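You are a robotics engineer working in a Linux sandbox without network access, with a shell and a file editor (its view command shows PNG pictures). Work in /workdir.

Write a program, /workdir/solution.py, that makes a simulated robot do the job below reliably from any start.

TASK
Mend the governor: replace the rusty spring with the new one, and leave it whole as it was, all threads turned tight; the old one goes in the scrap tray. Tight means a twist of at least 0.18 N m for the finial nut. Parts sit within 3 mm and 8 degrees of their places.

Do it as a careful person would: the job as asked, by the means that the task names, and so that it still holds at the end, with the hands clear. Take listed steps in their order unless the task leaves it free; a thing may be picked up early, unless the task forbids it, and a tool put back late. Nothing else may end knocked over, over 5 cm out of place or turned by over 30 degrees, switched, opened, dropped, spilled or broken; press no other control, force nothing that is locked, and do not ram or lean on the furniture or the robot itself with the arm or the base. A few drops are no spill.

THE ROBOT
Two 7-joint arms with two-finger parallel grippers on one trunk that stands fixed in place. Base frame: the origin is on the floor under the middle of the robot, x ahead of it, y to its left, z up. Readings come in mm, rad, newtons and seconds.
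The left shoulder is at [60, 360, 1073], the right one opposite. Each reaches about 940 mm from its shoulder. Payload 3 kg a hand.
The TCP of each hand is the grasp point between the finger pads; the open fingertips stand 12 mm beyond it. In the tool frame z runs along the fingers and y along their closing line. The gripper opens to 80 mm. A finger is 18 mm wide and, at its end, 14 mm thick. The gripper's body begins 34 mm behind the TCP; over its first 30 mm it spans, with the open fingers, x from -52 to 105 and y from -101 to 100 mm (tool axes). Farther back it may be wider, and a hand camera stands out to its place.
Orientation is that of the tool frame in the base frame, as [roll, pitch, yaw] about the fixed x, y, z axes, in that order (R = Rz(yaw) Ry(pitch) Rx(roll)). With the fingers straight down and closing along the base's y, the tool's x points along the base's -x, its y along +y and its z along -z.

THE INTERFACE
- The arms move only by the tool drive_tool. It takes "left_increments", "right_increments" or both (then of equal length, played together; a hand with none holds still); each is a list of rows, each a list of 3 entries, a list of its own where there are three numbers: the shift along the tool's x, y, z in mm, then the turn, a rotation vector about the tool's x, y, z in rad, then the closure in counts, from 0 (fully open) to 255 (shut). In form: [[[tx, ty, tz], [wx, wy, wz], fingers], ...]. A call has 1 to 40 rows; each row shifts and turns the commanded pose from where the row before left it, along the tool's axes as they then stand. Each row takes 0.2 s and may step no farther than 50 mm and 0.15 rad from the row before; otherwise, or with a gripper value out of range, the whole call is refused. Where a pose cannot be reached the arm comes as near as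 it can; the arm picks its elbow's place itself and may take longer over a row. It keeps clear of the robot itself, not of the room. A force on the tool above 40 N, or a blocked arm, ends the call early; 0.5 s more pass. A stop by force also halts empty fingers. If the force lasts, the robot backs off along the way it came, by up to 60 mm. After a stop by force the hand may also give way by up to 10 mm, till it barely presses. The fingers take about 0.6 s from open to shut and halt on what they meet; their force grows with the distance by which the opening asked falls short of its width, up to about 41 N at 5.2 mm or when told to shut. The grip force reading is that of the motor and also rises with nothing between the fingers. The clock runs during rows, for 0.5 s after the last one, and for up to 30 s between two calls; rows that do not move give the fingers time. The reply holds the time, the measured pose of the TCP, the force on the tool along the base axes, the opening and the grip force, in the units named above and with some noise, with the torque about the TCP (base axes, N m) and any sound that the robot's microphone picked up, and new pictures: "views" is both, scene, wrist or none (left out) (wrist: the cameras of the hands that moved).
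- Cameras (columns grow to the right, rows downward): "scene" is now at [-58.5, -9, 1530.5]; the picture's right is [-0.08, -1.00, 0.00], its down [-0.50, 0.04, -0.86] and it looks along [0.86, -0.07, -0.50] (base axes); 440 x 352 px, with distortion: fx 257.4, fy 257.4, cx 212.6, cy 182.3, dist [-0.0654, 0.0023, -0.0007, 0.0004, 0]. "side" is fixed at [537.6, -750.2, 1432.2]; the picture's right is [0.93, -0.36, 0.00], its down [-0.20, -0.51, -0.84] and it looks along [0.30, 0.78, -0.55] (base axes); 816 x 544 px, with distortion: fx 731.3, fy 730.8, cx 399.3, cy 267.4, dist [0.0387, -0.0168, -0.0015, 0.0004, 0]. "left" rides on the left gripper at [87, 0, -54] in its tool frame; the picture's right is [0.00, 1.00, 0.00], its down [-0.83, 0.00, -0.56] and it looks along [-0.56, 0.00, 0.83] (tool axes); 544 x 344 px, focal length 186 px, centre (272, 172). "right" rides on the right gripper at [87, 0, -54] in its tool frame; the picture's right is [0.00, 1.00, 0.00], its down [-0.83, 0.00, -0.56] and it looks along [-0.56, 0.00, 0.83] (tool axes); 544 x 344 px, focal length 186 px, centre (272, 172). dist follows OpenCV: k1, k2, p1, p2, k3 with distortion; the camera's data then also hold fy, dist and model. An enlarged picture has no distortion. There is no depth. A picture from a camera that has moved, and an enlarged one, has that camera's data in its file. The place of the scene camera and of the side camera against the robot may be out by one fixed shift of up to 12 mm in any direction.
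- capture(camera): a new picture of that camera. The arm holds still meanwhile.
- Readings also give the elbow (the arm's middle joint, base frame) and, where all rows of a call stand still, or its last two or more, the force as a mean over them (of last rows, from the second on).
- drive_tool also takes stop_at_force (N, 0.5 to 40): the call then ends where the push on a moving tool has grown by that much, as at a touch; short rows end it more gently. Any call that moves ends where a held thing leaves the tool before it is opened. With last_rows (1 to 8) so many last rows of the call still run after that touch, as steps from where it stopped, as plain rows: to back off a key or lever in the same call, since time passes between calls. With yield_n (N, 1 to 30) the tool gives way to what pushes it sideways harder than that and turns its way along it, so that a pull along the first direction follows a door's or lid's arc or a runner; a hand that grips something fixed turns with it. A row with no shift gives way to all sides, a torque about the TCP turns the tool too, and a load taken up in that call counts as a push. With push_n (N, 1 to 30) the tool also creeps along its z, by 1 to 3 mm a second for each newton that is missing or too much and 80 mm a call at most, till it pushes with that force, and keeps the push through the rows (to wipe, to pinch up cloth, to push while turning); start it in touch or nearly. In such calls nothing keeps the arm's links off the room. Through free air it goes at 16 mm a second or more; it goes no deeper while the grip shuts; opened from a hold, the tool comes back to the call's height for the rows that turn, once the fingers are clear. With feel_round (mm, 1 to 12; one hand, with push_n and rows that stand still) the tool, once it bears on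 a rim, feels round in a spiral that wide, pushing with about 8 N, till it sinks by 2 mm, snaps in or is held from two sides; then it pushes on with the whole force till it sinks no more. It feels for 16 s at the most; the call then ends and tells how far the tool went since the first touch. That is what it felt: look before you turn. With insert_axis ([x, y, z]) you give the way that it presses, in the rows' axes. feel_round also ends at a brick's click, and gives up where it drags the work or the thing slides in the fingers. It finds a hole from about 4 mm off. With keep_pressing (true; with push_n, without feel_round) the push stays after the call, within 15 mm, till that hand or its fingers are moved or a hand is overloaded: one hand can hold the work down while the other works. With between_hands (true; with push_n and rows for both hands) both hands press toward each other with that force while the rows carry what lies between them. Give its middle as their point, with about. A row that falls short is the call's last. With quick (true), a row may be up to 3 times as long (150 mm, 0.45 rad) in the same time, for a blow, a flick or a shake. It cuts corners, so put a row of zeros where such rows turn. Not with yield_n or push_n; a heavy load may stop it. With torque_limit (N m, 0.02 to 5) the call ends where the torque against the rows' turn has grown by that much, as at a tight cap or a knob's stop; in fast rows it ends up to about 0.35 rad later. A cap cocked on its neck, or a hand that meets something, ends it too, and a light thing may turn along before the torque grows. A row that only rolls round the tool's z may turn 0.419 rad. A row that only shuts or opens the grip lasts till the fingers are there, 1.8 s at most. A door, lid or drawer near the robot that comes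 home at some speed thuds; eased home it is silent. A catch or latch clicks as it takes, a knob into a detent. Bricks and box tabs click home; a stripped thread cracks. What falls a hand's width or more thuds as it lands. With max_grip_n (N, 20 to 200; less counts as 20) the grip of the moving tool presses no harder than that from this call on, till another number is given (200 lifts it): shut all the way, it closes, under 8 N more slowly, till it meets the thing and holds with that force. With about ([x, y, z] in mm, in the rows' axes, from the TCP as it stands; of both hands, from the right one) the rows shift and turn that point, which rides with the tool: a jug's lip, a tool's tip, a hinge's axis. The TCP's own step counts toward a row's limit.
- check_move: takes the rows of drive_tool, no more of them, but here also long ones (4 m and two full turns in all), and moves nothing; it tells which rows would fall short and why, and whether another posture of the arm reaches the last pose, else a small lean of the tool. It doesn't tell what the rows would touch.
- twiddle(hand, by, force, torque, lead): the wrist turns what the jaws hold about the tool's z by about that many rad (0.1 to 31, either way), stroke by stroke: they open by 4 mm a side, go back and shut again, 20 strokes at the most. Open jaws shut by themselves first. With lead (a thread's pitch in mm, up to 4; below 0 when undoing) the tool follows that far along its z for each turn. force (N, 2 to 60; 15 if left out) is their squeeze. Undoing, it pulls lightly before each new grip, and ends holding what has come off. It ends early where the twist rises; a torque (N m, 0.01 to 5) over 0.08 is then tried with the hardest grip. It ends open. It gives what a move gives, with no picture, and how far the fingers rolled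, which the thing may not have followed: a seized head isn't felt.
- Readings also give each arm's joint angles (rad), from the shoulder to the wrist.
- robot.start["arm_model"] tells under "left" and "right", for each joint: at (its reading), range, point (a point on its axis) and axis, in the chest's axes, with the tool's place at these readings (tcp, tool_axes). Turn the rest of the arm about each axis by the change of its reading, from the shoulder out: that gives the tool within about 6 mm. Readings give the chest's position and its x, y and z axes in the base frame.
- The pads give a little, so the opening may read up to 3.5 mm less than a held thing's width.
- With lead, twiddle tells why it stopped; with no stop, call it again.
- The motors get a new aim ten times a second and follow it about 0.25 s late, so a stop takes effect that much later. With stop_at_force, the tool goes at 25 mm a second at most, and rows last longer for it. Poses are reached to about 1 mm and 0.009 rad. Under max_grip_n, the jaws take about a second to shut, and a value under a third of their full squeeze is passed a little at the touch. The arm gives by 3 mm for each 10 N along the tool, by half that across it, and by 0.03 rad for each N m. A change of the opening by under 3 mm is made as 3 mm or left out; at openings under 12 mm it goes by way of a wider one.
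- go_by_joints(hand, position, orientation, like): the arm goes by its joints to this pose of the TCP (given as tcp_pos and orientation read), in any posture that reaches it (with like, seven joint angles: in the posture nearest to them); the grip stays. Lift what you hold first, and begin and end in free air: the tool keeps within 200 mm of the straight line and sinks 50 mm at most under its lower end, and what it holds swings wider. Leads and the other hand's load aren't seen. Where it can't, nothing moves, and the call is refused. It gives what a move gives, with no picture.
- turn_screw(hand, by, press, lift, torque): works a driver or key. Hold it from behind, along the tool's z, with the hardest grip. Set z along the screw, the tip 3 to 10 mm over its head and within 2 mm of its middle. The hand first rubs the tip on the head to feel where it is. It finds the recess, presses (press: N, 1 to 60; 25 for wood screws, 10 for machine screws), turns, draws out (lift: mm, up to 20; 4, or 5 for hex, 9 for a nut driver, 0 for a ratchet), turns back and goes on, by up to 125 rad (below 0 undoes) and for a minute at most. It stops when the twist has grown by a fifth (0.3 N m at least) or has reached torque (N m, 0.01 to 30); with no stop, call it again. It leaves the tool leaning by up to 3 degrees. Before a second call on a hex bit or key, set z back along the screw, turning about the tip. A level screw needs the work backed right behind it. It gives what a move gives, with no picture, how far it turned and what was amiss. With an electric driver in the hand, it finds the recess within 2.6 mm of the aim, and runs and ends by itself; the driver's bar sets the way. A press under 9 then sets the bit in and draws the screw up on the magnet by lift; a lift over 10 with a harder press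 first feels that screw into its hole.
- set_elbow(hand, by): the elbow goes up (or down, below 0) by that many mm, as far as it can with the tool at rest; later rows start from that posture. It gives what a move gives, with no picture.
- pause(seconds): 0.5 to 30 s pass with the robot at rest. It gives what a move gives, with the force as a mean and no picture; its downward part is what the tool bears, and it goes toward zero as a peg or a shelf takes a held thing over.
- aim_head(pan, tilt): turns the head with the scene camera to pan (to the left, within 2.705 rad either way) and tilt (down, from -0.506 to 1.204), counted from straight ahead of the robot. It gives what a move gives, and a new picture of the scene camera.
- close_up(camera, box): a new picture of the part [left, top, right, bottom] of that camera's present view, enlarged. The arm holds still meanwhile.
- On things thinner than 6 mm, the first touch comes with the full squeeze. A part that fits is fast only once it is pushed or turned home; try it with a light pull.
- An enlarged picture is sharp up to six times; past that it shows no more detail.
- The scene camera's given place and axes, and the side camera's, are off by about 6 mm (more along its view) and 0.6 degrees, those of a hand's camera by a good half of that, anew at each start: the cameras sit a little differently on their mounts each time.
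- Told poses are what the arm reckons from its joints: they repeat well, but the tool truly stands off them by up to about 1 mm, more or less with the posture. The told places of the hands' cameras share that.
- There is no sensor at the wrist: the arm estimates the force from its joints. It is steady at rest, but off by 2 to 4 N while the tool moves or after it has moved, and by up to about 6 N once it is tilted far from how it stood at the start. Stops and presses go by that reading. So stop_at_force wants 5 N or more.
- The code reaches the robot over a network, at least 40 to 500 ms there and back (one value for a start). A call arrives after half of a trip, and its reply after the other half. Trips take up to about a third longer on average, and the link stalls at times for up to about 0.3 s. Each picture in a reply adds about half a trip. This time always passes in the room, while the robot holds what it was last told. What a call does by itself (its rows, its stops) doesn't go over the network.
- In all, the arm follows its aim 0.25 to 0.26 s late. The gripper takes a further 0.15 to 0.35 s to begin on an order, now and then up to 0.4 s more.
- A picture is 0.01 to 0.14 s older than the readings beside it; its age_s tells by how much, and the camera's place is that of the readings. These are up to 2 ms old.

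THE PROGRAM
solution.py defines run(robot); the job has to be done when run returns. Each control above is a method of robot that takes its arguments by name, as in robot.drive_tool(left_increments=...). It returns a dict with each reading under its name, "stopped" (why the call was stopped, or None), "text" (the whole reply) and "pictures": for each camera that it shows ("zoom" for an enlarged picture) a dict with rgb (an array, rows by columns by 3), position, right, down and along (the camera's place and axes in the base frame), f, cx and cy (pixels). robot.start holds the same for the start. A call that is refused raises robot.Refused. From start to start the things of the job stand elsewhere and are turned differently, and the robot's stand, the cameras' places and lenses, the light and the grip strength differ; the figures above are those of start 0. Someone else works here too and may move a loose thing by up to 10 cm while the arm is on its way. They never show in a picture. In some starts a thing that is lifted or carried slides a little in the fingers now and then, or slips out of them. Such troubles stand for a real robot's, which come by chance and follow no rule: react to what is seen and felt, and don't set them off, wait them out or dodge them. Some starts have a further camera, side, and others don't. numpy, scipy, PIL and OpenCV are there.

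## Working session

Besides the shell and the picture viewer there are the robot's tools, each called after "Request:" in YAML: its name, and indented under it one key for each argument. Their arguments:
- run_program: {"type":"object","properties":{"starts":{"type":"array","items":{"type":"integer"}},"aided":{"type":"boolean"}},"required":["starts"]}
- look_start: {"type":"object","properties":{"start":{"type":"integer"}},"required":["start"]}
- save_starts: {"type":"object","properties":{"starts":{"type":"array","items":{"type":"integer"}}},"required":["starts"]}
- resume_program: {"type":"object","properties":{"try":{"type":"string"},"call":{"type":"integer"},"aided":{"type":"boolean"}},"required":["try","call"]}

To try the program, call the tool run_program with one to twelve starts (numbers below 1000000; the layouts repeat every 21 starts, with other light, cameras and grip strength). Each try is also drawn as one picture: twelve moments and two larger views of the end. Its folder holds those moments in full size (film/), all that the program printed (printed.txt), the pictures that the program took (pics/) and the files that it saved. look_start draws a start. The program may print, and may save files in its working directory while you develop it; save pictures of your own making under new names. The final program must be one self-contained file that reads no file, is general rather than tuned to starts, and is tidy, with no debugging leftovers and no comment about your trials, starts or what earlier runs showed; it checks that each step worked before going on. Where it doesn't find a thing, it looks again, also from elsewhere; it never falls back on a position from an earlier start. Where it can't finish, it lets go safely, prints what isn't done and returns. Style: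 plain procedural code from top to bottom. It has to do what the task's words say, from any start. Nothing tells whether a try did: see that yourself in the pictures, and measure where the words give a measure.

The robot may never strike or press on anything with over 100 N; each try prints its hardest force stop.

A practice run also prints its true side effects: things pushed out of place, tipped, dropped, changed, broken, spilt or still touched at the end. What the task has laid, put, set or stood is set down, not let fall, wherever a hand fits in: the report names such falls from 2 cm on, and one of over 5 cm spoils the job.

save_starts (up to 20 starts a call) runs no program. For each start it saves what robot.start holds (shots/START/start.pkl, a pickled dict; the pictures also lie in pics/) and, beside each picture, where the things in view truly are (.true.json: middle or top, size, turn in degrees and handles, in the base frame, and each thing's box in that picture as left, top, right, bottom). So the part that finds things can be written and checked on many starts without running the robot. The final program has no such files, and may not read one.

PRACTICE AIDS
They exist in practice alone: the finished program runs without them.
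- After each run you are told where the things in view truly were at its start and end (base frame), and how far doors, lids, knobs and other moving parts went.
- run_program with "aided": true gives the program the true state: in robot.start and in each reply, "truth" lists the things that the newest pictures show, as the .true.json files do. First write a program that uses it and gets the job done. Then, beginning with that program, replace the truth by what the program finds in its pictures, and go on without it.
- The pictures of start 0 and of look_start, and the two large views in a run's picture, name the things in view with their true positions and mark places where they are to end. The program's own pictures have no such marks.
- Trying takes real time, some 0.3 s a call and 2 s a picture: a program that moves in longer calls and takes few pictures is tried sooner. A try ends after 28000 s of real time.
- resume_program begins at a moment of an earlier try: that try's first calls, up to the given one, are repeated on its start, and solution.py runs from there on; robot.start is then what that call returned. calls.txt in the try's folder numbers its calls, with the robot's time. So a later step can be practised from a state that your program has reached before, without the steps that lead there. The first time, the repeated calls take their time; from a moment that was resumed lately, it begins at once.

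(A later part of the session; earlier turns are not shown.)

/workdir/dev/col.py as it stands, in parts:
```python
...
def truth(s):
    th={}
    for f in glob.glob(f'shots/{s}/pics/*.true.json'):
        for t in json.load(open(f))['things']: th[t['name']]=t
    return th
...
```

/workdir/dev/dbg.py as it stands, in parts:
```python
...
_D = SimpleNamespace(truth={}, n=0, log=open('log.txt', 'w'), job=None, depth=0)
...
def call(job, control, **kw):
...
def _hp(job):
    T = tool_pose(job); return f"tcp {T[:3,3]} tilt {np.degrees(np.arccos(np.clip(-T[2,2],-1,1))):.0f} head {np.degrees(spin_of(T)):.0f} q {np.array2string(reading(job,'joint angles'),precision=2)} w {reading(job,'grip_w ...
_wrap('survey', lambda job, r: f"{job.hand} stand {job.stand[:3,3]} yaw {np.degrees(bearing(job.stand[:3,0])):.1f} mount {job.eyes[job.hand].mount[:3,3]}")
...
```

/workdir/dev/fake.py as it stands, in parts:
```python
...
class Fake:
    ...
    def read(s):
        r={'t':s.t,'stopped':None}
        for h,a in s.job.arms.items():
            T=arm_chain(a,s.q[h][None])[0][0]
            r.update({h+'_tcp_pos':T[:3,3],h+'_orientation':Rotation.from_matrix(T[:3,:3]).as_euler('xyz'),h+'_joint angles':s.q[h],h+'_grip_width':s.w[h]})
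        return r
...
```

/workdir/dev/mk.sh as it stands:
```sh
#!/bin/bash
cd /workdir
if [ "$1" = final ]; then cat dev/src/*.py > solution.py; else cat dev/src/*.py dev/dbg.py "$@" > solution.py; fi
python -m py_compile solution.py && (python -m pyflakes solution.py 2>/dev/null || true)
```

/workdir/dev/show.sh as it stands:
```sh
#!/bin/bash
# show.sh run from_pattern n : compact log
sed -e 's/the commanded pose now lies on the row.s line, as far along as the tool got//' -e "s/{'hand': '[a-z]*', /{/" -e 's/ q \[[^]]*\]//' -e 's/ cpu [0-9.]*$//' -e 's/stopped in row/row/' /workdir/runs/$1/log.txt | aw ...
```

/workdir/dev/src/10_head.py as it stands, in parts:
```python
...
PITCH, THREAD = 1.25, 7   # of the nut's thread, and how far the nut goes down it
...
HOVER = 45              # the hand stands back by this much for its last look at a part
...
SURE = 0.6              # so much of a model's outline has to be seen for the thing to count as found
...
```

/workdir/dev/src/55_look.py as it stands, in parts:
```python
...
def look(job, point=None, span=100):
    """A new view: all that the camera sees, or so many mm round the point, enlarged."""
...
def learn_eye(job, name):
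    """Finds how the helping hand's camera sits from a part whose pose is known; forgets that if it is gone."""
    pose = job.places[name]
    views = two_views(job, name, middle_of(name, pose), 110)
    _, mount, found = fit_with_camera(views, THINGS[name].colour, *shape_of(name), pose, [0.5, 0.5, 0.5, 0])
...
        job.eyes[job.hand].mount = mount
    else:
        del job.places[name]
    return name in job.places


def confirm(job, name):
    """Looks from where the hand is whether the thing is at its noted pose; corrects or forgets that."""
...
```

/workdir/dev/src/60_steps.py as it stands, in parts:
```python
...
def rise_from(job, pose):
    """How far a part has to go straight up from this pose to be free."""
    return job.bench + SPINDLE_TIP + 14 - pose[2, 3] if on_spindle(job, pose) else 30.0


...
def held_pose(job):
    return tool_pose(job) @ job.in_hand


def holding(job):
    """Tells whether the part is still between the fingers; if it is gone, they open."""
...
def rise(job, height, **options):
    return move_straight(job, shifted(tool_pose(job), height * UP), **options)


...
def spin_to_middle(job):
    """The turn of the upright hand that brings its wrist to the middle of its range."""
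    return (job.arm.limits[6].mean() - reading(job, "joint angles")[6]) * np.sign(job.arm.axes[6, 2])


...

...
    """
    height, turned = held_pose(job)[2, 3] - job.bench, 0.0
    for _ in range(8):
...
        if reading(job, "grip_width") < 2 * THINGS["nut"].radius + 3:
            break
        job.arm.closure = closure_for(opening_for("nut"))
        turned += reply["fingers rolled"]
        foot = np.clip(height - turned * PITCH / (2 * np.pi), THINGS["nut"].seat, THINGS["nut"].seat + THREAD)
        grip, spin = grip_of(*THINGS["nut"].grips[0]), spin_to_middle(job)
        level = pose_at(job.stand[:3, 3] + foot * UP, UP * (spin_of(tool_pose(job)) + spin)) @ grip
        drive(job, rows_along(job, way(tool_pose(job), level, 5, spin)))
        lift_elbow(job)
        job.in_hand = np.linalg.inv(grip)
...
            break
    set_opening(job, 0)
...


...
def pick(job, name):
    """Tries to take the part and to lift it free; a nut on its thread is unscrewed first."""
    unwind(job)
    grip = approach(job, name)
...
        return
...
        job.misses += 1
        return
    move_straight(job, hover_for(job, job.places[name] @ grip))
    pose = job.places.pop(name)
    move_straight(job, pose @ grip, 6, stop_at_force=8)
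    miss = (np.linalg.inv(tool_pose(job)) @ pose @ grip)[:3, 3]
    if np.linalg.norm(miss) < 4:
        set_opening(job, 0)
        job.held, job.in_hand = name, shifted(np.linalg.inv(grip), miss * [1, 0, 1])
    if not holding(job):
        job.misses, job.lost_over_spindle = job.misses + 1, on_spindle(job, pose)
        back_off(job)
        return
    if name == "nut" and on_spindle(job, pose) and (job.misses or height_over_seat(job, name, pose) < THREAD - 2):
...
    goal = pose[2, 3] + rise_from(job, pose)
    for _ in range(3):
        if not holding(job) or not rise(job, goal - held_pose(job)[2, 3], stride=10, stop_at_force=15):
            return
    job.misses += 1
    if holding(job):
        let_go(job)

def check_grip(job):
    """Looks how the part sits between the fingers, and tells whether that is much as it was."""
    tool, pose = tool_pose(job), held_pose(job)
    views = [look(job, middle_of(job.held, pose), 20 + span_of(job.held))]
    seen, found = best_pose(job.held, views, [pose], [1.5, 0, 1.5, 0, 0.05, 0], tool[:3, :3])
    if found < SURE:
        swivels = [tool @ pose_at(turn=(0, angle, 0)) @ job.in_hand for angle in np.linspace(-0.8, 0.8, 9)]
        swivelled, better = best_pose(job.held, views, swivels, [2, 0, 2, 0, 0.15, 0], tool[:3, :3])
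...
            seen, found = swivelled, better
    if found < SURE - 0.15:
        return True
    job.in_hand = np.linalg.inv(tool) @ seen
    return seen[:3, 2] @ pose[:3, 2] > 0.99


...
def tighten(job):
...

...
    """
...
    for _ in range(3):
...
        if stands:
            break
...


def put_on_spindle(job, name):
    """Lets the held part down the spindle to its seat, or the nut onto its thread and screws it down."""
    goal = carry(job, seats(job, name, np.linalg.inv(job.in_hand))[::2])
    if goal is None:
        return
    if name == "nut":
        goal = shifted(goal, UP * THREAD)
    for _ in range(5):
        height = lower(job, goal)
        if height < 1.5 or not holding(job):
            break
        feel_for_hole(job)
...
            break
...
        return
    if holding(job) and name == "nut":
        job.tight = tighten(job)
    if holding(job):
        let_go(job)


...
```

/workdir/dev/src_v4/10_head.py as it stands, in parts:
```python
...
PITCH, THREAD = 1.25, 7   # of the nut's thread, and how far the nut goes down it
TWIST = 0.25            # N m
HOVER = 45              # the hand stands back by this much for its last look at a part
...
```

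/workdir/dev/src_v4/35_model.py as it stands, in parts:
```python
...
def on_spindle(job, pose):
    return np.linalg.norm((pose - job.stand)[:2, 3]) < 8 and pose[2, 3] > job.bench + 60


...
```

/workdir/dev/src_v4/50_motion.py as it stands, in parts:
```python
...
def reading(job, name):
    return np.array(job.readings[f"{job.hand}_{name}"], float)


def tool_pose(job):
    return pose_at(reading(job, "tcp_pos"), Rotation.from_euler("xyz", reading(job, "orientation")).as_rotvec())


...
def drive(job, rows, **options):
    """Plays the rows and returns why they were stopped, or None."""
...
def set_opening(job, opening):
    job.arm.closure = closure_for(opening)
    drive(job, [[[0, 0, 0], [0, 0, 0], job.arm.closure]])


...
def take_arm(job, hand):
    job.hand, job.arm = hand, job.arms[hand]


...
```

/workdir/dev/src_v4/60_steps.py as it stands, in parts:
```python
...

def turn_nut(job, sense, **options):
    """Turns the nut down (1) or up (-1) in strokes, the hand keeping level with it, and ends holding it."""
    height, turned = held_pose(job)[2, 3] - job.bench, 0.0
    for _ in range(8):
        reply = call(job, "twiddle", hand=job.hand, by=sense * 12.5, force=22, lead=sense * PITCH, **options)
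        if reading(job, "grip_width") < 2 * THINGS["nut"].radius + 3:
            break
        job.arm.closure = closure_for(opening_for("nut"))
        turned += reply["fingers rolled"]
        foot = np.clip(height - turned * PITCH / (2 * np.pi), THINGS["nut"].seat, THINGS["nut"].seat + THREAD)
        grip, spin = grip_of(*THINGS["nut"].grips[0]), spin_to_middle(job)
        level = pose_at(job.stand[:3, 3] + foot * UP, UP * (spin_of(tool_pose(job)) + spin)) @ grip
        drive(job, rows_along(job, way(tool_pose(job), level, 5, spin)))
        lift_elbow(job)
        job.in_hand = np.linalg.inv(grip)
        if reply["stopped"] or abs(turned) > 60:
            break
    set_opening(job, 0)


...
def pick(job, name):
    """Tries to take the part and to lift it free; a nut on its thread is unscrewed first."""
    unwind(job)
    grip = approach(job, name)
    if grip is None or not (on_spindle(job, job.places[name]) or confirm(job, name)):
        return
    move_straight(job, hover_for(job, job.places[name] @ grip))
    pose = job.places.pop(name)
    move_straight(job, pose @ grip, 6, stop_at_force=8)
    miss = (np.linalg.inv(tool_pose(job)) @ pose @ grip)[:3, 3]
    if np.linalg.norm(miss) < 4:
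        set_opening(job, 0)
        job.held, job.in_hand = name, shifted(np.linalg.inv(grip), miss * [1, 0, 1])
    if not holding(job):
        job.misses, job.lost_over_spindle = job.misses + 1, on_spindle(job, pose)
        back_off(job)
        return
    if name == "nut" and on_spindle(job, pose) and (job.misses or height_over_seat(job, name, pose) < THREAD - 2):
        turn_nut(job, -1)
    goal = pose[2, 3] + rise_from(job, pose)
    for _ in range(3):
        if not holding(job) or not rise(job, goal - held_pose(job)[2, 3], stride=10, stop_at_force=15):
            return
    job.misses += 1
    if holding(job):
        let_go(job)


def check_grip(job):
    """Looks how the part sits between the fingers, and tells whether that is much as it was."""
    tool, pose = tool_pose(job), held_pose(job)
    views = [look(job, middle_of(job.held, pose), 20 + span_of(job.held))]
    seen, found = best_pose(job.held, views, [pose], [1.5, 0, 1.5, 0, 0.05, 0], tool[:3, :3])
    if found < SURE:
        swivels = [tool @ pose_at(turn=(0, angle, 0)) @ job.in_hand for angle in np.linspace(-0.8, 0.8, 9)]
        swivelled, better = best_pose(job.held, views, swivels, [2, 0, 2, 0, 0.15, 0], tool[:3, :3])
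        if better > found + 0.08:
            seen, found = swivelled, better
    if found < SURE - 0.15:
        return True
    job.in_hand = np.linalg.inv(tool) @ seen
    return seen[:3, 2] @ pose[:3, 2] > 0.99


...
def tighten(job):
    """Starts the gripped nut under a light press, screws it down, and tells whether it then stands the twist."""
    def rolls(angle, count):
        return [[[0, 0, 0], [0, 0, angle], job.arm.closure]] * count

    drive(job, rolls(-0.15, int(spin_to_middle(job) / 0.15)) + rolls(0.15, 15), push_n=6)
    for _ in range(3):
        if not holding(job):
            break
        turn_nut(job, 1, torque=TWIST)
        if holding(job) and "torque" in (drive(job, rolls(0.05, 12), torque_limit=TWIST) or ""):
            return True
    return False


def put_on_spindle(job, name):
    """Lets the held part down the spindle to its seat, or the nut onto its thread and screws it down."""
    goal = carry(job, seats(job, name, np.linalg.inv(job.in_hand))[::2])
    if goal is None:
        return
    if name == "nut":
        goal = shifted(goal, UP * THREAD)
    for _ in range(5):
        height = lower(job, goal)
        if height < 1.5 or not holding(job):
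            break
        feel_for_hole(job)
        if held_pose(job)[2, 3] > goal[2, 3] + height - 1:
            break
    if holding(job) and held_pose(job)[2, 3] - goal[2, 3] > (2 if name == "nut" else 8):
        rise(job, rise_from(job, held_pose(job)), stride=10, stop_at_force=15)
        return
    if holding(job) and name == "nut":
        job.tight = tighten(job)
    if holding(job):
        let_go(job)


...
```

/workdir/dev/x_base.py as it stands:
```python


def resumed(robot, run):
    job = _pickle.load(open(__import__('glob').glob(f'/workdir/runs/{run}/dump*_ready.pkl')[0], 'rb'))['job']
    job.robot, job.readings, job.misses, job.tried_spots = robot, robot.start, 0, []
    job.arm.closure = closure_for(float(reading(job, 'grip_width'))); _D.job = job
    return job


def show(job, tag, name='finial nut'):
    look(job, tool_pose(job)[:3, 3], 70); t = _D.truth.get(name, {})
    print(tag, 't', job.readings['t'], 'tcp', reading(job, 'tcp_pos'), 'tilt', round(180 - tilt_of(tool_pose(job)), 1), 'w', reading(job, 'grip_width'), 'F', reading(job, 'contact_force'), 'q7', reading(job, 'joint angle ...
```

Request:
resume_program:
  try: "054_start48"
  call: 250
  aided: true

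```text
start 48: the program ran to its end; ended at 907 s after 15 calls; force stops 0; side effects: none; picture: runs/056_start48/film.png
truly, at the start (base frame, mm): spring middle [473.0, 2.0, 754.0], turned -69.0 degrees; governor sleeve middle [545.0, -50.0, 850.0], turned -180.0 degrees; three-ball governor head middle [545.0, -55.0, 886.0], turned -180.0 degrees; finial nut middle [545.0, -50.0, 925.0], turned -180.0 degrees; rusty spring middle [545.0, -50.0, 826.0], turned -180.0 degrees; scrap tray top [695.0, 15.0, 744.0], turned -180.0 degrees; leaflet middle [546.0, -268.0, 873.0], turned -179.0 degrees
truly, at the end (base frame, mm): spring middle [545.0, -50.0, 826.0], turned -82.0 degrees; governor sleeve middle [545.0, -50.0, 850.0], turned -44.0 degrees; three-ball governor head middle [544.0, -55.0, 886.0], turned 176.0 degrees; finial nut middle [545.0, -50.0, 925.0], turned -173.0 degrees; rusty spring middle [688.0, 14.0, 758.0], turned -51.0 degrees; scrap tray top [695.0, 15.0, 744.0], turned -180.0 degrees; leaflet middle [546.0, -268.0, 873.0], turned -179.0 degrees; peg board middle [390.0, -15.0, 750.0], turned -180.0 degrees; scrap tray middle [695.0, 15.0, 752.0], turned -180.0 degrees; red handwheel middle [810.0, -75.0, 749.0], turned -180.0 degrees; steam whistle middle [814.0, 9.0, 749.0], turned 170.0 degrees; bronze injector middle [814.0, -154.0, 749.0], turned -168.0 degrees; pressure gauge middle [814.0, 100.0, 749.0], turned -172.0 degrees; brown card box right side middle [902.0, -20.0, 741.0], turned to 0.0 degrees (shut 90.0, open 0.0); brown card box right back ear middle [902.0, -108.0, 741.0], turned to 0.0 degrees (shut 90.0, open 0.0); brown card box right front ear middle [902.0, 70.0, 741.0], turned to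 -0.0 degrees (shut 90.0, open 0.0)
truly, parts that move: brown card box right side turns from 90 (shut) to 0 (open) degrees: 0 at the start, 0 to 0 on the way, 0 at the end; brown card box right back ear turns from 90 (shut) to 0 (open) degrees: 0 at the start, 0 to 0 on the way, 0 at the end; brown card box right front ear turns from 90 (shut) to 0 (open) degrees: -0 at the start, -0 to -0 on the way, -0 at the end; brown card box right lid wing turns from 90 (shut) to 0 (open) degrees: 0 at the start, 0 to 0 on the way, 0 at the end; brown card box inner wall turns from 90 (shut) to 0 (open) degrees: 0 at the start, 0 to 0 on the way, 0 at the end
-169.0 {'name': 'finial nut', 'centre': [545.0, -50.0, 925.0], 'size': [27.0, 27.0, 26.0], 'yaw': -169.0, 'tilt': 0, 'foot_top_z': [912.0, 938.0]}
0.12 -169.0 fingers rolled: 0.017 strokes: 2 stopped: the twist at the wrist rose to the torque asked for
0.18 -169.0 fingers rolled: 0.017 strokes: 2 stopped: the twist at the wrist rose to the torque asked for
0.25 -170.0 fingers rolled: 1.501 strokes: 2
0.25 -171.0 fingers rolled: 1.501 strokes: 2
0.32 -172.0 fingers rolled: 1.501 strokes: 4
0.4 -172.0 fingers rolled: 1.501 strokes: 2
0.5 -173.0 fingers rolled: 1.501 strokes: 2
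```

```bash
cd /workdir && cp -r dev/src dev/src_v4 && python - <<'EOF'
import re
def sub(f,a,b):
    s=open(f).read(); assert s.count(a)==1,(f,a,s.count(a)); open(f,'w').write(s.replace(a,b))
S='dev/src/60_steps.py'
sub('dev/src/10_head.py','TWIST = 0.25            # N m','TWIST = 0.2             # N m that the nut has to stand')
sub(S,'''def turn_nut(job, sense, **options):
    """Turns the nut down (1) or up (-1) in strokes, the hand keeping level with it, and ends holding it."""
    height, turned = held_pose(job)[2, 3] - job.bench, 0.0
    for _ in range(8):
        reply = call(job, "twiddle", hand=job.hand, by=sense * 12.5, force=22, lead=sense * PITCH, **options)
''','''def turn_nut(job, angle, **options):
    """Turns the nut down (up, if below 0) by this angle at most, the hand keeping level with it.

    Ends holding it, and tells whether the twist stopped it.
    """
    height, turned = held_pose(job)[2, 3] - job.bench, 0.0
    for _ in range(8):
        reply = call(job, "twiddle", hand=job.hand, by=min(max(angle, -12.5), 12.5), force=22,
                     lead=PITCH if angle > 0 else -PITCH, **options)
''')
sub(S,'''        if reply["stopped"] or abs(turned) > 60:
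            break
    set_opening(job, 0)
''','''        if reply["stopped"] or turned / angle > 0.9:
            break
    set_opening(job, 0)
    return "torque" in (reply["stopped"] or "")
''')
sub(S,'turn_nut(job, -1)','turn_nut(job, -65)')
sub(S,'''    """Starts the gripped nut under a light press, screws it down, and tells whether it then stands the twist."""
    def rolls(angle, count):
        return [[[0, 0, 0], [0, 0, angle], job.arm.closure]] * count

    drive(job, rolls(-0.15, int(spin_to_middle(job) / 0.15)) + rolls(0.15, 15), push_n=6)
    for _ in range(3):
        if not holding(job):
            break
        turn_nut(job, 1, torque=TWIST)
        if holding(job) and "torque" in (drive(job, rolls(0.05, 12), torque_limit=TWIST) or ""):
            return True
    return False
''','''    """Starts the gripped nut under a light press, screws it down and gives it a last, firmer turn.

    Tells whether it then stands the twist.
    """
    rolls = [-0.15] * int(spin_to_middle(job) / 0.15) + [0.15] * 15
    drive(job, [[[0, 0, 0], [0, 0, roll], job.arm.closure] for roll in rolls], push_n=6)
    for _ in range(3):
        for angle, torque in ((52, TWIST), (0.6, 1.25 * TWIST), (0.3, TWIST)):
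            stands = holding(job) and turn_nut(job, angle, torque=torque)
        if stands:
            break
    return stands
''')
sub(S,'''        if better > found + 0.08:
''','''        if better > SURE + 0.2:
''')
sub(S,'''    if holding(job) and held_pose(job)[2, 3] - goal[2, 3] > (2 if name == "nut" else 8):
        rise(job, rise_from(job, held_pose(job)), stride=10, stop_at_force=15)
        return
''','''    off = (held_pose(job) - goal)[:3, 3]
    if holding(job) and (off[2] > (2 if name == "nut" else 8) or np.linalg.norm(off[:2]) > 6):
        rise(job, rise_from(job, goal) - off[2], stride=10, stop_at_force=15)
        return
''')
sub(S,'''        if held_pose(job)[2, 3] > goal[2, 3] + height - 1:
''','''        if held_pose(job)[2, 3] > goal[2, 3] + height - 1 or not on_spindle(job, held_pose(job)):
''')
sub(S,'''    if grip is None or not (on_spindle(job, job.places[name]) or confirm(job, name)):
        return
''','''    if grip is None:
        return
    if not on_spindle(job, job.places[name]) and not confirm(job, name):
        job.misses += 1
        return
''')
sub('dev/src/55_look.py','''pose, [0.5, 0.5, 0.5, 0])
    if found > SURE:''','''pose, [0.5, 0.5, 0.5, 0])
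    if found > SURE / 2:''')
sub('dev/dbg.py','''w {reading(job,'grip_width')}"''','''w {reading(job,'grip_width')} g {reading(job,'grip_force')}"''')
EOF
dev/mk.sh
```

```text
(no output)
```

Request:
run_program:
  starts: [45,52,56,57,58,59,60,61,62,63]
  aided: true

```text
start 45: the program ran to its end; ended at 851 s after 301 calls; force stops 0; side effects: none; picture: runs/057_start45/film.png
truly, at the start (base frame, mm): spring middle [606.0, -161.0, 751.0], turned 32.0 degrees; governor sleeve middle [545.0, -100.0, 850.0], turned -180.0 degrees; three-ball governor head middle [545.0, -105.0, 886.0], turned -180.0 degrees; finial nut middle [545.0, -100.0, 925.0], turned -180.0 degrees; rusty spring middle [545.0, -100.0, 826.0], turned -180.0 degrees; scrap tray top [551.0, 23.0, 744.0], turned 48.0 degrees; leaflet middle [551.0, -426.0, 873.0], turned -177.0 degrees; scrap tray middle [551.0, 23.0, 752.0], turned 48.0 degrees
truly, at the end (base frame, mm): spring middle [545.0, -100.0, 826.0], turned -164.0 degrees; governor sleeve middle [545.0, -100.0, 850.0], turned -178.0 degrees; three-ball governor head middle [545.0, -105.0, 886.0], turned 180.0 degrees; finial nut middle [545.0, -100.0, 925.0], turned -90.0 degrees; rusty spring middle [558.0, 30.0, 758.0], turned 144.0 degrees; scrap tray top [551.0, 23.0, 744.0], turned 48.0 degrees
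truly, parts that move: brown card box right side turns from 90 (shut) to 0 (open) degrees: 0 at the start, 0 to 0 on the way, 0 at the end; brown card box right back ear turns from 90 (shut) to 0 (open) degrees: 0 at the start, 0 to 0 on the way, 0 at the end; brown card box right front ear turns from 90 (shut) to 0 (open) degrees: -0 at the start, -0 to -0 on the way, -0 at the end; brown card box right lid wing turns from 90 (shut) to 0 (open) degrees: 0 at the start, 0 to 0 on the way, 0 at the end
The governor is mended.

start 52: the program ran to its end; ended at 981 s after 273 calls; force stops 0; side effects: none; picture: runs/057_start52/film.png
truly, at the start (base frame, mm): spring middle [459.0, -171.0, 754.0], turned -156.0 degrees; governor sleeve middle [545.0, -100.0, 850.0], turned -180.0 degrees; three-ball governor head middle [545.0, -105.0, 886.0], turned -180.0 degrees; finial nut middle [545.0, -100.0, 925.0], turned -180.0 degrees; rusty spring middle [545.0, -100.0, 826.0], turned -180.0 degrees; scrap tray top [577.0, 3.0, 744.0], turned -95.0 degrees; leaflet middle [546.0, -339.0, 873.0], turned -178.0 degrees; scrap tray middle [577.0, 3.0, 752.0], turned -95.0 degrees
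truly, at the end (base frame, mm): spring middle [545.0, -100.0, 826.0], turned -123.0 degrees; governor sleeve middle [546.0, -100.0, 850.0], turned 39.0 degrees; three-ball governor head middle [545.0, -106.0, 886.0], turned 179.0 degrees; finial nut middle [545.0, -100.0, 925.0], turned 15.0 degrees; rusty spring middle [571.0, 9.0, 758.0], turned -138.0 degrees; scrap tray top [577.0, 3.0, 744.0], turned -95.0 degrees
truly, parts that move: brown card box right side turns from 90 (shut) to 0 (open) degrees: 0 at the start, 0 to 0 on the way, 0 at the end; brown card box right back ear turns from 90 (shut) to 0 (open) degrees: 0 at the start, 0 to 0 on the way, 0 at the end; brown card box right front ear turns from 90 (shut) to 0 (open) degrees: -0 at the start, -0 to -0 on the way, -0 at the end; brown card box right lid wing turns from 90 (shut) to 0 (open) degrees: 0 at the start, 0 to 0 on the way, 0 at the end; brown card box front wall turns from 90 (shut) to 0 (open) degrees: -0 at the start, -0 to -0 on the way, -0 at the end; brown card box wall top turns from 90 (shut) to 0 (open) degrees: -0 at the start, -0 to -0 on the way, -0 at the end
The governor is mended.

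start 56: the program ran to its end; ended at 874 s after 326 calls; force stops 0; side effects: none; picture: runs/057_start56/film.png
truly, at the start (base frame, mm): spring middle [679.0, -54.0, 751.0], turned 86.0 degrees; governor sleeve middle [750.0, -105.0, 850.0], turned -90.0 degrees; three-ball governor head middle [755.0, -105.0, 886.0], turned -90.0 degrees; finial nut middle [750.0, -105.0, 925.0], turned -90.0 degrees; rusty spring middle [750.0, -105.0, 826.0], turned -90.0 degrees; scrap tray top [685.0, 45.0, 744.0], turned -90.0 degrees; peg board middle [715.0, -260.0, 750.0], turned -90.0 degrees
truly, at the end (base frame, mm): spring middle [750.0, -105.0, 826.0], turned -119.0 degrees; governor sleeve middle [750.0, -105.0, 850.0], turned 42.0 degrees; three-ball governor head middle [755.0, -106.0, 886.0], turned -91.0 degrees; finial nut middle [750.0, -105.0, 925.0], turned -155.0 degrees; rusty spring middle [682.0, 52.0, 758.0], turned -72.0 degrees; scrap tray top [685.0, 45.0, 744.0], turned -90.0 degrees
truly, parts that move: brown card box right side turns from 90 (shut) to 0 (open) degrees: 0 at the start, 0 to 0 on the way, 0 at the end; brown card box right back ear turns from 90 (shut) to 0 (open) degrees: 0 at the start, 0 to 0 on the way, 0 at the end; brown card box right front ear turns from 90 (shut) to 0 (open) degrees: -0 at the start, -0 to -0 on the way, -0 at the end; brown card box right lid wing turns from 90 (shut) to 0 (open) degrees: 0 at the start, 0 to 0 on the way, 0 at the end; brown card box inner wall turns from 90 (shut) to 0 (open) degrees: 0 at the start, 0 to 0 on the way, 0 at the end; brown card box front wall turns from 90 (shut) to 0 (open) degrees: -0 at the start, -0 to -0 on the way, -0 at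 the end
The rusty spring is not in the fingers.
The governor is mended.

start 57: the program ran to its end; ended at 810 s after 247 calls; force stops 0; side effects: none; picture: runs/057_start57/film.png
truly, at the start (base frame, mm): spring middle [420.0, -35.0, 762.0], turned 45.0 degrees; governor sleeve middle [545.0, -100.0, 850.0], turned -180.0 degrees; three-ball governor head middle [545.0, -105.0, 886.0], turned -180.0 degrees; finial nut middle [545.0, -100.0, 925.0], turned -180.0 degrees; rusty spring middle [545.0, -100.0, 826.0], turned -180.0 degrees; scrap tray top [695.0, -35.0, 744.0], turned -180.0 degrees; leaflet middle [548.0, -386.0, 873.0], turned -178.0 degrees; scrap tray middle [695.0, -35.0, 752.0], turned -180.0 degrees
truly, at the end (base frame, mm): spring middle [545.0, -100.0, 826.0], turned 1.0 degrees; governor sleeve middle [545.0, -100.0, 850.0], turned 1.0 degrees; three-ball governor head middle [545.0, -105.0, 886.0], turned 180.0 degrees; finial nut middle [545.0, -100.0, 925.0], turned -32.0 degrees; rusty spring middle [687.0, -30.0, 758.0], turned 147.0 degrees; scrap tray top [695.0, -35.0, 744.0], turned -180.0 degrees
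truly, parts that move: brown card box right side turns from 90 (shut) to 0 (open) degrees: 0 at the start, 0 to 0 on the way, 0 at the end; brown card box right back ear turns from 90 (shut) to 0 (open) degrees: 0 at the start, 0 to 0 on the way, 0 at the end; brown card box right front ear turns from 90 (shut) to 0 (open) degrees: -0 at the start, -0 to -0 on the way, -0 at the end; brown card box right lid wing turns from 90 (shut) to 0 (open) degrees: 0 at the start, 0 to 0 on the way, 0 at the end
The governor is mended.

start 58: the program ran to its end; ended at 1373 s after 324 calls; force stops 0; side effects: none; picture: runs/057_start58/film.png
truly, at the start (base frame, mm): spring middle [638.0, -60.0, 751.0], turned -48.0 degrees; governor sleeve middle [750.0, 95.0, 850.0], turned -90.0 degrees; three-ball governor head middle [755.0, 95.0, 886.0], turned -90.0 degrees; finial nut middle [750.0, 95.0, 925.0], turned -90.0 degrees; rusty spring middle [750.0, 95.0, 826.0], turned -90.0 degrees; scrap tray top [620.0, 95.0, 744.0], turned -7.0 degrees; pressure gauge middle [600.0, 364.0, 749.0], turned -82.0 degrees; peg board middle [768.0, -39.0, 750.0], turned -101.0 degrees; scrap tray middle [620.0, 95.0, 752.0], turned -7.0 degrees; steam whistle middle [691.0, 363.0, 749.0], turned -100.0 degrees
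truly, at the end (base frame, mm): spring middle [750.0, 95.0, 826.0], turned 68.0 degrees; governor sleeve middle [750.0, 94.0, 850.0], turned 38.0 degrees; three-ball governor head middle [756.0, 94.0, 886.0], turned -93.0 degrees; finial nut middle [750.0, 95.0, 925.0], turned 2.0 degrees; rusty spring middle [615.0, 93.0, 758.0], turned -91.0 degrees; scrap tray top [620.0, 95.0, 744.0], turned -7.0 degrees
truly, parts that move: brown card box right side turns from 90 (shut) to 0 (open) degrees: 0 at the start, 0 to 0 on the way, 0 at the end; brown card box right front ear turns from 90 (shut) to 0 (open) degrees: -0 at the start, -0 to -0 on the way, -0 at the end; brown card box right back ear turns from 90 (shut) to 0 (open) degrees: 0 at the start, 0 to 0 on the way, 0 at the end; brown card box front wall turns from 90 (shut) to 0 (open) degrees: -0 at the start, -0 to -0 on the way, -0 at the end; brown card box right lid wing turns from 90 (shut) to 0 (open) degrees: 0 at the start, 0 to 0 on the way, 0 at the end
The governor is mended.

start 59: the program ran to its end; ended at 777 s after 247 calls; force stops 0; side effects: none; picture: runs/057_start59/film.png
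truly, at the start (base frame, mm): spring middle [649.0, -130.0, 754.0], turned 32.0 degrees; governor sleeve middle [545.0, -100.0, 850.0], turned -180.0 degrees; three-ball governor head middle [545.0, -105.0, 886.0], turned -180.0 degrees; finial nut middle [545.0, -100.0, 925.0], turned -180.0 degrees; rusty spring middle [545.0, -100.0, 826.0], turned -180.0 degrees; scrap tray top [577.0, 4.0, 744.0], turned -99.0 degrees; leaflet middle [556.0, -356.0, 873.0], turned 178.0 degrees; scrap tray middle [577.0, 4.0, 752.0], turned -99.0 degrees
truly, at the end (base frame, mm): spring middle [545.0, -100.0, 826.0], turned 38.0 degrees; governor sleeve middle [545.0, -100.0, 850.0], turned -180.0 degrees; three-ball governor head middle [545.0, -106.0, 886.0], turned 179.0 degrees; finial nut middle [545.0, -100.0, 925.0], turned -125.0 degrees; rusty spring middle [577.0, 8.0, 758.0], turned -141.0 degrees; scrap tray top [577.0, 4.0, 744.0], turned -98.0 degrees
truly, parts that move: brown card box right side turns from 90 (shut) to 0 (open) degrees: 0 at the start, 0 to 0 on the way, 0 at the end; brown card box right back ear turns from 90 (shut) to 0 (open) degrees: 0 at the start, 0 to 0 on the way, 0 at the end; brown card box right front ear turns from 90 (shut) to 0 (open) degrees: -0 at the start, -0 to -0 on the way, -0 at the end; brown card box right lid wing turns from 90 (shut) to 0 (open) degrees: 0 at the start, 0 to 0 on the way, 0 at the end; brown card box front wall turns from 90 (shut) to 0 (open) degrees: -0 at the start, -0 to -0 on the way, -0 at the end; brown card box inner wall turns from 90 (shut) to 0 (open) degrees: 0 at the start, 0 to 0 on the way, 0 at the end; brown card box wall top turns from 90 (shut) to 0 (open) degrees: -0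 at the start, -0 to -0 on the way, -0 at the end
The governor is mended.

start 60: the program ran to its end; ended at 787 s after 245 calls; force stops 0; side effects: none; picture: runs/057_start60/film.png
truly, at the start (base frame, mm): spring middle [738.0, 29.0, 762.0], turned 31.0 degrees; governor sleeve middle [750.0, -5.0, 850.0], turned -90.0 degrees; three-ball governor head middle [755.0, -5.0, 886.0], turned -90.0 degrees; finial nut middle [750.0, -5.0, 925.0], turned -90.0 degrees; rusty spring middle [750.0, -5.0, 826.0], turned -90.0 degrees; scrap tray top [615.0, -8.0, 744.0], turned -165.0 degrees; pressure gauge middle [600.0, 264.0, 749.0], turned -82.0 degrees; brown card box right front ear middle [630.0, 352.0, 741.0], turned to -0.0 degrees (shut 90.0, open 0.0); steam whistle middle [691.0, 263.0, 749.0], turned -100.0 degrees; brown card box inner wall middle [583.0, 465.0, 741.0], turned to 0.0 degrees (shut 90.0, open 0.0); brown card box wall top middle [607.0, 465.0, 741.0], turned to -0.0 degrees (shut 90.0, open 0.0); brown card box right side middle [720.0, 352.0, 741.0], turned to 0.0 degrees (shut 90.0, open 0.0); brown card box front wall middle [632.0, 465.0, 741.0], turned to -0.0 degrees (shut 90.0, open 0.0)
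truly, at the end (base frame, mm): spring middle [750.0, -6.0, 826.0], turned 30.0 degrees; governor sleeve middle [750.0, -5.0, 850.0], turned -18.0 degrees; three-ball governor head middle [755.0, -6.0, 886.0], turned -91.0 degrees; finial nut middle [750.0, -5.0, 925.0], turned 54.0 degrees; rusty spring middle [605.0, -8.0, 758.0], turned -168.0 degrees; scrap tray top [615.0, -8.0, 744.0], turned -165.0 degrees
truly, parts that move: brown card box right front ear turns from 90 (shut) to 0 (open) degrees: -0 at the start, -0 to -0 on the way, -0 at the end; brown card box inner wall turns from 90 (shut) to 0 (open) degrees: 0 at the start, 0 to 0 on the way, 0 at the end; brown card box wall top turns from 90 (shut) to 0 (open) degrees: -0 at the start, -0 to -0 on the way, -0 at the end; brown card box right side turns from 90 (shut) to 0 (open) degrees: 0 at the start, 0 to 0 on the way, 0 at the end; brown card box front wall turns from 90 (shut) to 0 (open) degrees: -0 at the start, -0 to -0 on the way, -0 at the end; brown card box right back ear turns from 90 (shut) to 0 (open) degrees: 0 at the start, 0 to 0 on the way, 0 at the end
The governor is mended.

start 61: the program ran to its end; ended at 773 s after 265 calls; force stops 0; side effects: none; picture: runs/057_start61/film.png
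truly, at the start (base frame, mm): spring middle [562.0, -50.0, 754.0], turned 109.0 degrees; governor sleeve middle [750.0, -5.0, 850.0], turned -90.0 degrees; three-ball governor head middle [755.0, -5.0, 886.0], turned -90.0 degrees; finial nut middle [750.0, -5.0, 925.0], turned -90.0 degrees; rusty spring middle [750.0, -5.0, 826.0], turned -90.0 degrees; scrap tray top [685.0, 145.0, 744.0], turned -90.0 degrees
truly, at the end (base frame, mm): spring middle [750.0, -5.0, 826.0], turned 129.0 degrees; governor sleeve middle [750.0, -5.0, 850.0], turned -136.0 degrees; three-ball governor head middle [756.0, -6.0, 886.0], turned -90.0 degrees; finial nut middle [750.0, -5.0, 925.0], turned -76.0 degrees; rusty spring middle [687.0, 140.0, 758.0], turned 47.0 degrees; scrap tray top [685.0, 145.0, 744.0], turned -90.0 degrees
truly, parts that move: brown card box right side turns from 90 (shut) to 0 (open) degrees: 0 at the start, 0 to 0 on the way, 0 at the end; brown card box right back ear turns from 90 (shut) to 0 (open) degrees: 0 at the start, 0 to 0 on the way, 0 at the end; brown card box right front ear turns from 90 (shut) to 0 (open) degrees: -0 at the start, -0 to -0 on the way, -0 at the end; brown card box front wall turns from 90 (shut) to 0 (open) degrees: -0 at the start, -0 to -0 on the way, -0 at the end; brown card box right lid wing turns from 90 (shut) to 0 (open) degrees: 0 at the start, 0 to 0 on the way, 0 at the end
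The governor is mended.

start 62: the program ran to its end; ended at 719 s after 237 calls; force stops 0; side effects: none; picture: runs/057_start62/film.png
truly, at the start (base frame, mm): spring middle [659.0, 31.0, 762.0], turned 94.0 degrees; governor sleeve middle [750.0, 195.0, 850.0], turned -90.0 degrees; three-ball governor head middle [755.0, 195.0, 886.0], turned -90.0 degrees; finial nut middle [750.0, 195.0, 925.0], turned -90.0 degrees; rusty spring middle [750.0, 195.0, 826.0], turned -90.0 degrees; scrap tray top [639.0, 171.0, 744.0], turned 98.0 degrees; pressure gauge middle [600.0, 464.0, 749.0], turned -82.0 degrees; scrap tray middle [639.0, 171.0, 752.0], turned 98.0 degrees; steam whistle middle [691.0, 463.0, 749.0], turned -100.0 degrees
truly, at the end (base frame, mm): spring middle [751.0, 195.0, 826.0], turned 145.0 degrees; governor sleeve middle [750.0, 195.0, 850.0], turned -91.0 degrees; three-ball governor head middle [755.0, 194.0, 886.0], turned -90.0 degrees; finial nut middle [750.0, 195.0, 925.0], turned 47.0 degrees; rusty spring middle [636.0, 165.0, 758.0], turned 81.0 degrees; scrap tray top [639.0, 171.0, 744.0], turned 98.0 degrees
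truly, parts that move: brown card box right side turns from 90 (shut) to 0 (open) degrees: 0 at the start, 0 to 0 on the way, 0 at the end; brown card box right back ear turns from 90 (shut) to 0 (open) degrees: 0 at the start, 0 to 0 on the way, 0 at the end; brown card box right front ear turns from 90 (shut) to 0 (open) degrees: -0 at the start, -0 to -0 on the way, -0 at the end; brown card box right lid wing turns from 90 (shut) to 0 (open) degrees: 0 at the start, 0 to 0 on the way, 0 at the end; brown card box inner wall turns from 90 (shut) to 0 (open) degrees: 0 at the start, 0 to 0 on the way, 0 at the end; brown card box wall top turns from 90 (shut) to 0 (open) degrees: -0 at the start, -0 to -0 on the way, -0 at the end
The governor is mended.

start 63: the program ran to its end; ended at 1080 s after 434 calls; force stops 0; side effects: none; picture: runs/057_start63/film.png
truly, at the start (base frame, mm): spring middle [866.0, -129.0, 751.0], turned -88.0 degrees; governor sleeve middle [800.0, -155.0, 850.0], turned -90.0 degrees; three-ball governor head middle [805.0, -155.0, 886.0], turned -90.0 degrees; finial nut middle [800.0, -155.0, 925.0], turned -90.0 degrees; rusty spring middle [800.0, -155.0, 826.0], turned -90.0 degrees; scrap tray top [735.0, -5.0, 744.0], turned -90.0 degrees; pressure gauge middle [650.0, 114.0, 749.0], turned -82.0 degrees; brown card box right front ear middle [680.0, 202.0, 741.0], turned to -0.0 degrees (shut 90.0, open 0.0); steam whistle middle [741.0, 113.0, 749.0], turned -100.0 degrees; brown card box inner wall middle [633.0, 315.0, 741.0], turned to 0.0 degrees (shut 90.0, open 0.0); brown card box wall top middle [657.0, 315.0, 741.0], turned to -0.0 degrees (shut 90.0, open 0.0); brown card box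 front wall middle [682.0, 315.0, 741.0], turned to -0.0 degrees (shut 90.0, open 0.0); brown card box right side middle [770.0, 202.0, 741.0], turned to 0.0 degrees (shut 90.0, open 0.0)
truly, at the end (base frame, mm): spring middle [800.0, -155.0, 826.0], turned -43.0 degrees; governor sleeve middle [800.0, -155.0, 850.0], turned -160.0 degrees; three-ball governor head middle [805.0, -155.0, 886.0], turned -91.0 degrees; finial nut middle [800.0, -155.0, 925.0], turned -86.0 degrees; rusty spring middle [734.0, -11.0, 758.0], turned -90.0 degrees; scrap tray top [735.0, -5.0, 744.0], turned -90.0 degrees
truly, parts that move: brown card box right front ear turns from 90 (shut) to 0 (open) degrees: -0 at the start, -0 to -0 on the way, -0 at the end; brown card box inner wall turns from 90 (shut) to 0 (open) degrees: 0 at the start, 0 to 0 on the way, 0 at the end; brown card box wall top turns from 90 (shut) to 0 (open) degrees: -0 at the start, -0 to -0 on the way, -0 at the end; brown card box front wall turns from 90 (shut) to 0 (open) degrees: -0 at the start, -0 to -0 on the way, -0 at the end; brown card box right side turns from 90 (shut) to 0 (open) degrees: 0 at the start, 0 to 0 on the way, 0 at the end; brown card box right back ear turns from 90 (shut) to 0 (open) degrees: 0 at the start, 0 to 0 on the way, 0 at the end; brown card box right lid wing turns from 90 (shut) to 0 (open) degrees: 0 at the start, 0 to 0 on the way, 0 at the end
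The nut is not in the fingers.
The governor is mended.
```

```bash
cd /workdir; for r in runs/057_*; do python - "$r" <<'EOF'
import sys,re
r=sys.argv[1]; log=open(r+'/log.txt').read()
t=log[log.rfind(' tighten\n'):]
tw=re.findall(r"'torque': (\S+)\}.*fingers rolled: (\S+) strokes: (\d+)( stopped: the twist at the wrist rose to the torque)?(.*)",t)
print(r[5:],'grip',max(map(float,re.findall(r' g (\S+)',log))),[(a,round(float(b),2),c,'STOP' if d else '',e[:40].strip().replace('asked for','')) for a,b,c,d,e in tw][2:], 'sound' in log or 'heard' in log)
EOF
done; dev/show.sh 057_start58 0 330 190 | grep -v ' fit' | cut -c1-190 | sed -n '1,200p' | grep -E 'bring|twiddle|tighten|find|nudge|failed'
```

```text
057_start45 grip 37.5 [('0.2', 10.21, '6', 'STOP', ''), ('0.25', 0.02, '2', 'STOP', ''), ('0.2', 0.02, '2', 'STOP', '')] False
057_start52 grip 41.6 [('0.2', 10.21, '6', 'STOP', ''), ('0.25', 0.59, '1', '', ''), ('0.2', 0.02, '2', 'STOP', '')] False
057_start56 grip 41.7 [('0.2', 10.26, '6', 'STOP', ''), ('0.25', 0.59, '1', '', ''), ('0.2', 0.02, '2', 'STOP', '')] False
057_start57 grip 39.7 [('0.2', 10.28, '6', 'STOP', ''), ('0.25', 0.59, '1', '', ''), ('0.2', 0.02, '2', 'STOP', '')] False
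057_start58 grip 41.5 [('0.2', 10.21, '6', 'STOP', ''), ('0.25', 0.59, '1', '', ''), ('0.2', 0.02, '2', 'STOP', '')] False
057_start59 grip 40.9 [('0.2', 10.02, '6', 'STOP', ''), ('0.25', 0.59, '1', '', ''), ('0.2', 0.04, '2', 'STOP', '')] False
057_start60 grip 41.4 [('0.2', 10.04, '6', 'STOP', ''), ('0.25', 0.59, '2', '', ''), ('0.2', 0.04, '2', 'STOP', '')] False
057_start61 grip 38.4 [('0.2', 10.04, '6', 'STOP', ''), ('0.25', 0.59, '2', '', ''), ('0.2', 0.02, '2', 'STOP', '')] False
057_start62 grip 34.7 [('0.2', 10.47, '6', 'STOP', ''), ('0.25', 0.02, '2', 'STOP', ''), ('0.2', 0.04, '2', 'STOP', '')] False
057_start63 grip 37.5 [('0.2', 10.26, '6', 'STOP', ''), ('0.25', 0.59, '2', '', ''), ('0.2', 0.02, '2', 'STOP', '')] True
  36.1 # 33  find tray
  47.0 # 39  find new spring
  57.3 # 45  bring nut bench
 130.6 # 53        > twiddle {'by': -12.5, 'force': 22, 'lead': -1.25} tcp [749.6  94.4 927.8] w 41.1 F [ 0.4 -0.2 -0.5] | fingers rolled: -12.497 strokes: 6 
 200.1 # 55        > twiddle {'by': -12.5, 'force': 22, 'lead': -1.25} tcp [749.6  94.5 929.8] w 41.5 F [ 0.4 -0.5  0.2] | fingers rolled: -12.497 strokes: 6 
 266.1 # 57        > twiddle {'by': -12.5, 'force': 22, 'lead': -1.25} tcp [749.5  94.8 932.9] w 41.1 F [ 0.3 -0.5 -0.4] | fingers rolled: -12.497 strokes: 6 
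 290.9 # 59        > twiddle {'by': -12.5, 'force': 22, 'lead': -1.25} tcp [749.5  94.  938.9] w 26.2 F [-0.8 -1.  -1. ] | fingers rolled: -5.934 strokes: 3 stopped: it has come off its thre
 305.9 # 70  bring head bench
 334.3 # 87  bring sleeve bench
 372.9 #105  bring rusty spring tray
 420.3 #128    find rusty spring
 447.4 #147  bring new spring spindle
 490.4 #168  bring sleeve spindle
 536.7 #189  bring head spindle
 569.9 #209  bring nut spindle
 577.1 #214    find nut
 630.2 #250      tighten
 686.0 #252          > twiddle {'by': 12.5, 'force': 22, 'lead': 1.25, 'torque': 0.2} tcp [749.9  94.3 929.7] w 41.1 F [ 0.1  0.3 -0.7] | fingers rolled: 12.497 strokes: 5 
 742.4 #254          > twiddle {'by': 12.5, 'force': 22, 'lead': 1.25, 'torque': 0.2} tcp [750.   94.7 927.7] w 41.5 F [ 0.2 -1.6  0.2] | fingers rolled: 12.497 strokes: 6 
 794.1 #256          > twiddle {'by': 12.5, 'force': 22, 'lead': 1.25, 'torque': 0.2} tcp [749.8  93.3 926.1] w 41.1 F [ 0.9  0.6 -0.8] | fingers rolled: 10.664 strokes: 6 stopped: the twist
 803.3 #259          > twiddle {'by': 0.6, 'force': 22, 'lead': 1.25, 'torque': 0.25} tcp [749.9  94.6 926.8] w 41.1 F [-0.3  0.7  0.5] | fingers rolled: 0.593 strokes: 1 
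 819.4 #262          > twiddle {'by': 0.3, 'force': 22, 'lead': 1.25, 'torque': 0.2} tcp [749.8  93.7 926. ] w 41.1 F [ 0.7 -0.5 -0.2] | fingers rolled: 0.297 strokes: 2 
 860.9 #265          > twiddle {'by': 12.5, 'force': 22, 'lead': 1.25, 'torque': 0.2} tcp [749.7  94.2 926.1] w 41.1 F [ 1.2  1.5 -0.2] | fingers rolled: 3.578 strokes: 5 stopped: the twist 
 877.3 #268          > twiddle {'by': 0.6, 'force': 22, 'lead': 1.25, 'torque': 0.25} tcp [749.5  93.4 925.7] w 41.1 F [-0.5  0.6 -0.2] | fingers rolled: 0.593 strokes: 2 
 893.6 #271          > twiddle {'by': 0.3, 'force': 22, 'lead': 1.25, 'torque': 0.2} tcp [749.6  93.7 926.3] w 40.5 F [1.4 0.6 0.2] | fingers rolled: 0.297 strokes: 2 
 908.2 #274          > twiddle {'by': 12.5, 'force': 22, 'lead': 1.25, 'torque': 0.2} tcp [749.8  94.  925.8] w 41.1 F [-0.2  0.2 -1.1] | fingers rolled: 0.035 strokes: 2 stopped: the twist 
 924.2 #277          > twiddle {'by': 0.6, 'force': 22, 'lead': 1.25, 'torque': 0.25} tcp [749.5  94.2 926.5] w 41.1 F [ 0.2 -0.5 -1. ] | fingers rolled: 0.593 strokes: 2 
 933.0 #280          > twiddle {'by': 0.3, 'force': 22, 'lead': 1.25, 'torque': 0.2} tcp [749.9  94.6 926.9] w 40.5 F [ 0.5 -0.8 -0.5] | fingers rolled: 0.297 strokes: 1 
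 935.8 #282        = tighten False
1020.5 #292        > twiddle {'by': -12.5, 'force': 22, 'lead': -1.25} tcp [749.4  94.6 927.3] w 41.1 F [ 0.8  0.4 -1. ] | fingers rolled: -12.497 strokes: 7 
1088.0 #294        > twiddle {'by': -12.5, 'force': 22, 'lead': -1.25} tcp [750.   93.6 930.4] w 40.1 F [-0.7  0.   0.1] | fingers rolled: -12.497 strokes: 6 
1154.9 #296        > twiddle {'by': -12.5, 'force': 22, 'lead': -1.25} tcp [749.9  94.3 933.5] w 41.1 F [ 0.  -0.4 -0.5] | fingers rolled: -12.497 strokes: 6 
1165.0 #298        > twiddle {'by': -12.5, 'force': 22, 'lead': -1.25} tcp [749.4  94.4 938.1] w 26.2 F [ 0.4 -0.2 -2.1] | fingers rolled: -2.793 strokes: 2 stopped: it has come off its thre
1173.0 #305      tighten
1229.0 #307          > twiddle {'by': 12.5, 'force': 22, 'lead': 1.25, 'torque': 0.2} tcp [749.7  94.3 931. ] w 41.1 F [1.5 0.3 0.2] | fingers rolled: 12.497 strokes: 6 
1282.6 #309          > twiddle {'by': 12.5, 'force': 22, 'lead': 1.25, 'torque': 0.2} tcp [749.7  94.8 928.6] w 41.1 F [ 0.3  0.  -0.6] | fingers rolled: 12.497 strokes: 6 
1334.6 #311          > twiddle {'by': 12.5, 'force': 22, 'lead': 1.25, 'torque': 0.2} tcp [749.7  94.4 925. ] w 41.1 F [ 0.2 -0.6 -0.4] | fingers rolled: 10.21 strokes: 6 stopped: the twist 
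1344.2 #314          > twiddle {'by': 0.6, 'force': 22, 'lead': 1.25, 'torque': 0.25} tcp [749.5  93.5 926.3] w 41.1 F [ 1.5  0.  -0.4] | fingers rolled: 0.593 strokes: 1 
1359.4 #317          > twiddle {'by': 0.3, 'force': 22, 'lead': 1.25, 'torque': 0.2} tcp [750.1  94.5 925.9] w 40.1 F [ 1.   1.4 -0.7] | fingers rolled: 0.017 strokes: 2 stopped: the twist a
1362.3 #319        = tighten True
```

```bash
cd /workdir && grep -E 'heard|sound' runs/057_start63/log.txt | cut -c1-250; cat > /tmp/x.py <<'EOF'


def run(robot):
    job = resumed(robot, '057_start58')
    take_arm(job, job.main)
    def yaw():
        look(job, tool_pose(job)[:3, 3], 70); return _D.truth.get('finial nut', {}).get('yaw'), _D.truth.get('three-ball governor head', {}).get('yaw')
    print(yaw())
    for force, tq, by in ((60, 0.18, 0.3), (60, 0.2, 0.3), (60, 0.22, 0.3), (60, 0.25, 0.6), (60, 0.2, 0.3), (60, 0.3, 0.6), (60, 0.2, 0.3), (60, 0.25, 0.6), (60, 0.4, 0.6), (22, 0.2, 0.3), (22, 0.2, 0.3), (60, 0.2, 0.3)):
        r = call(job, 'twiddle', hand=job.hand, by=by, force=force, lead=1.25, torque=tq)
        ex = [l for l in r['text'].split('\n') if not l.startswith(('left_', 'right_', 't:', 'chest', 'head', 'left joints', 'right joints'))]
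        print(force, tq, yaw(), reading(job, 'tcp_pos'), round(float(reading(job, 'joint angles')[6]), 2), ' '.join(ex)[:90])
EOF
dev/mk.sh dev/x_base.py /tmp/x.py
```

```text
 781.5 #343          > drive_tool {} tcp [ 709.5 -220.2  899.5] w 0.0 F [-0.4 -1.6  0.4] | heard: thud stopped in row 6 (right hand): the held thing left the tool 
```

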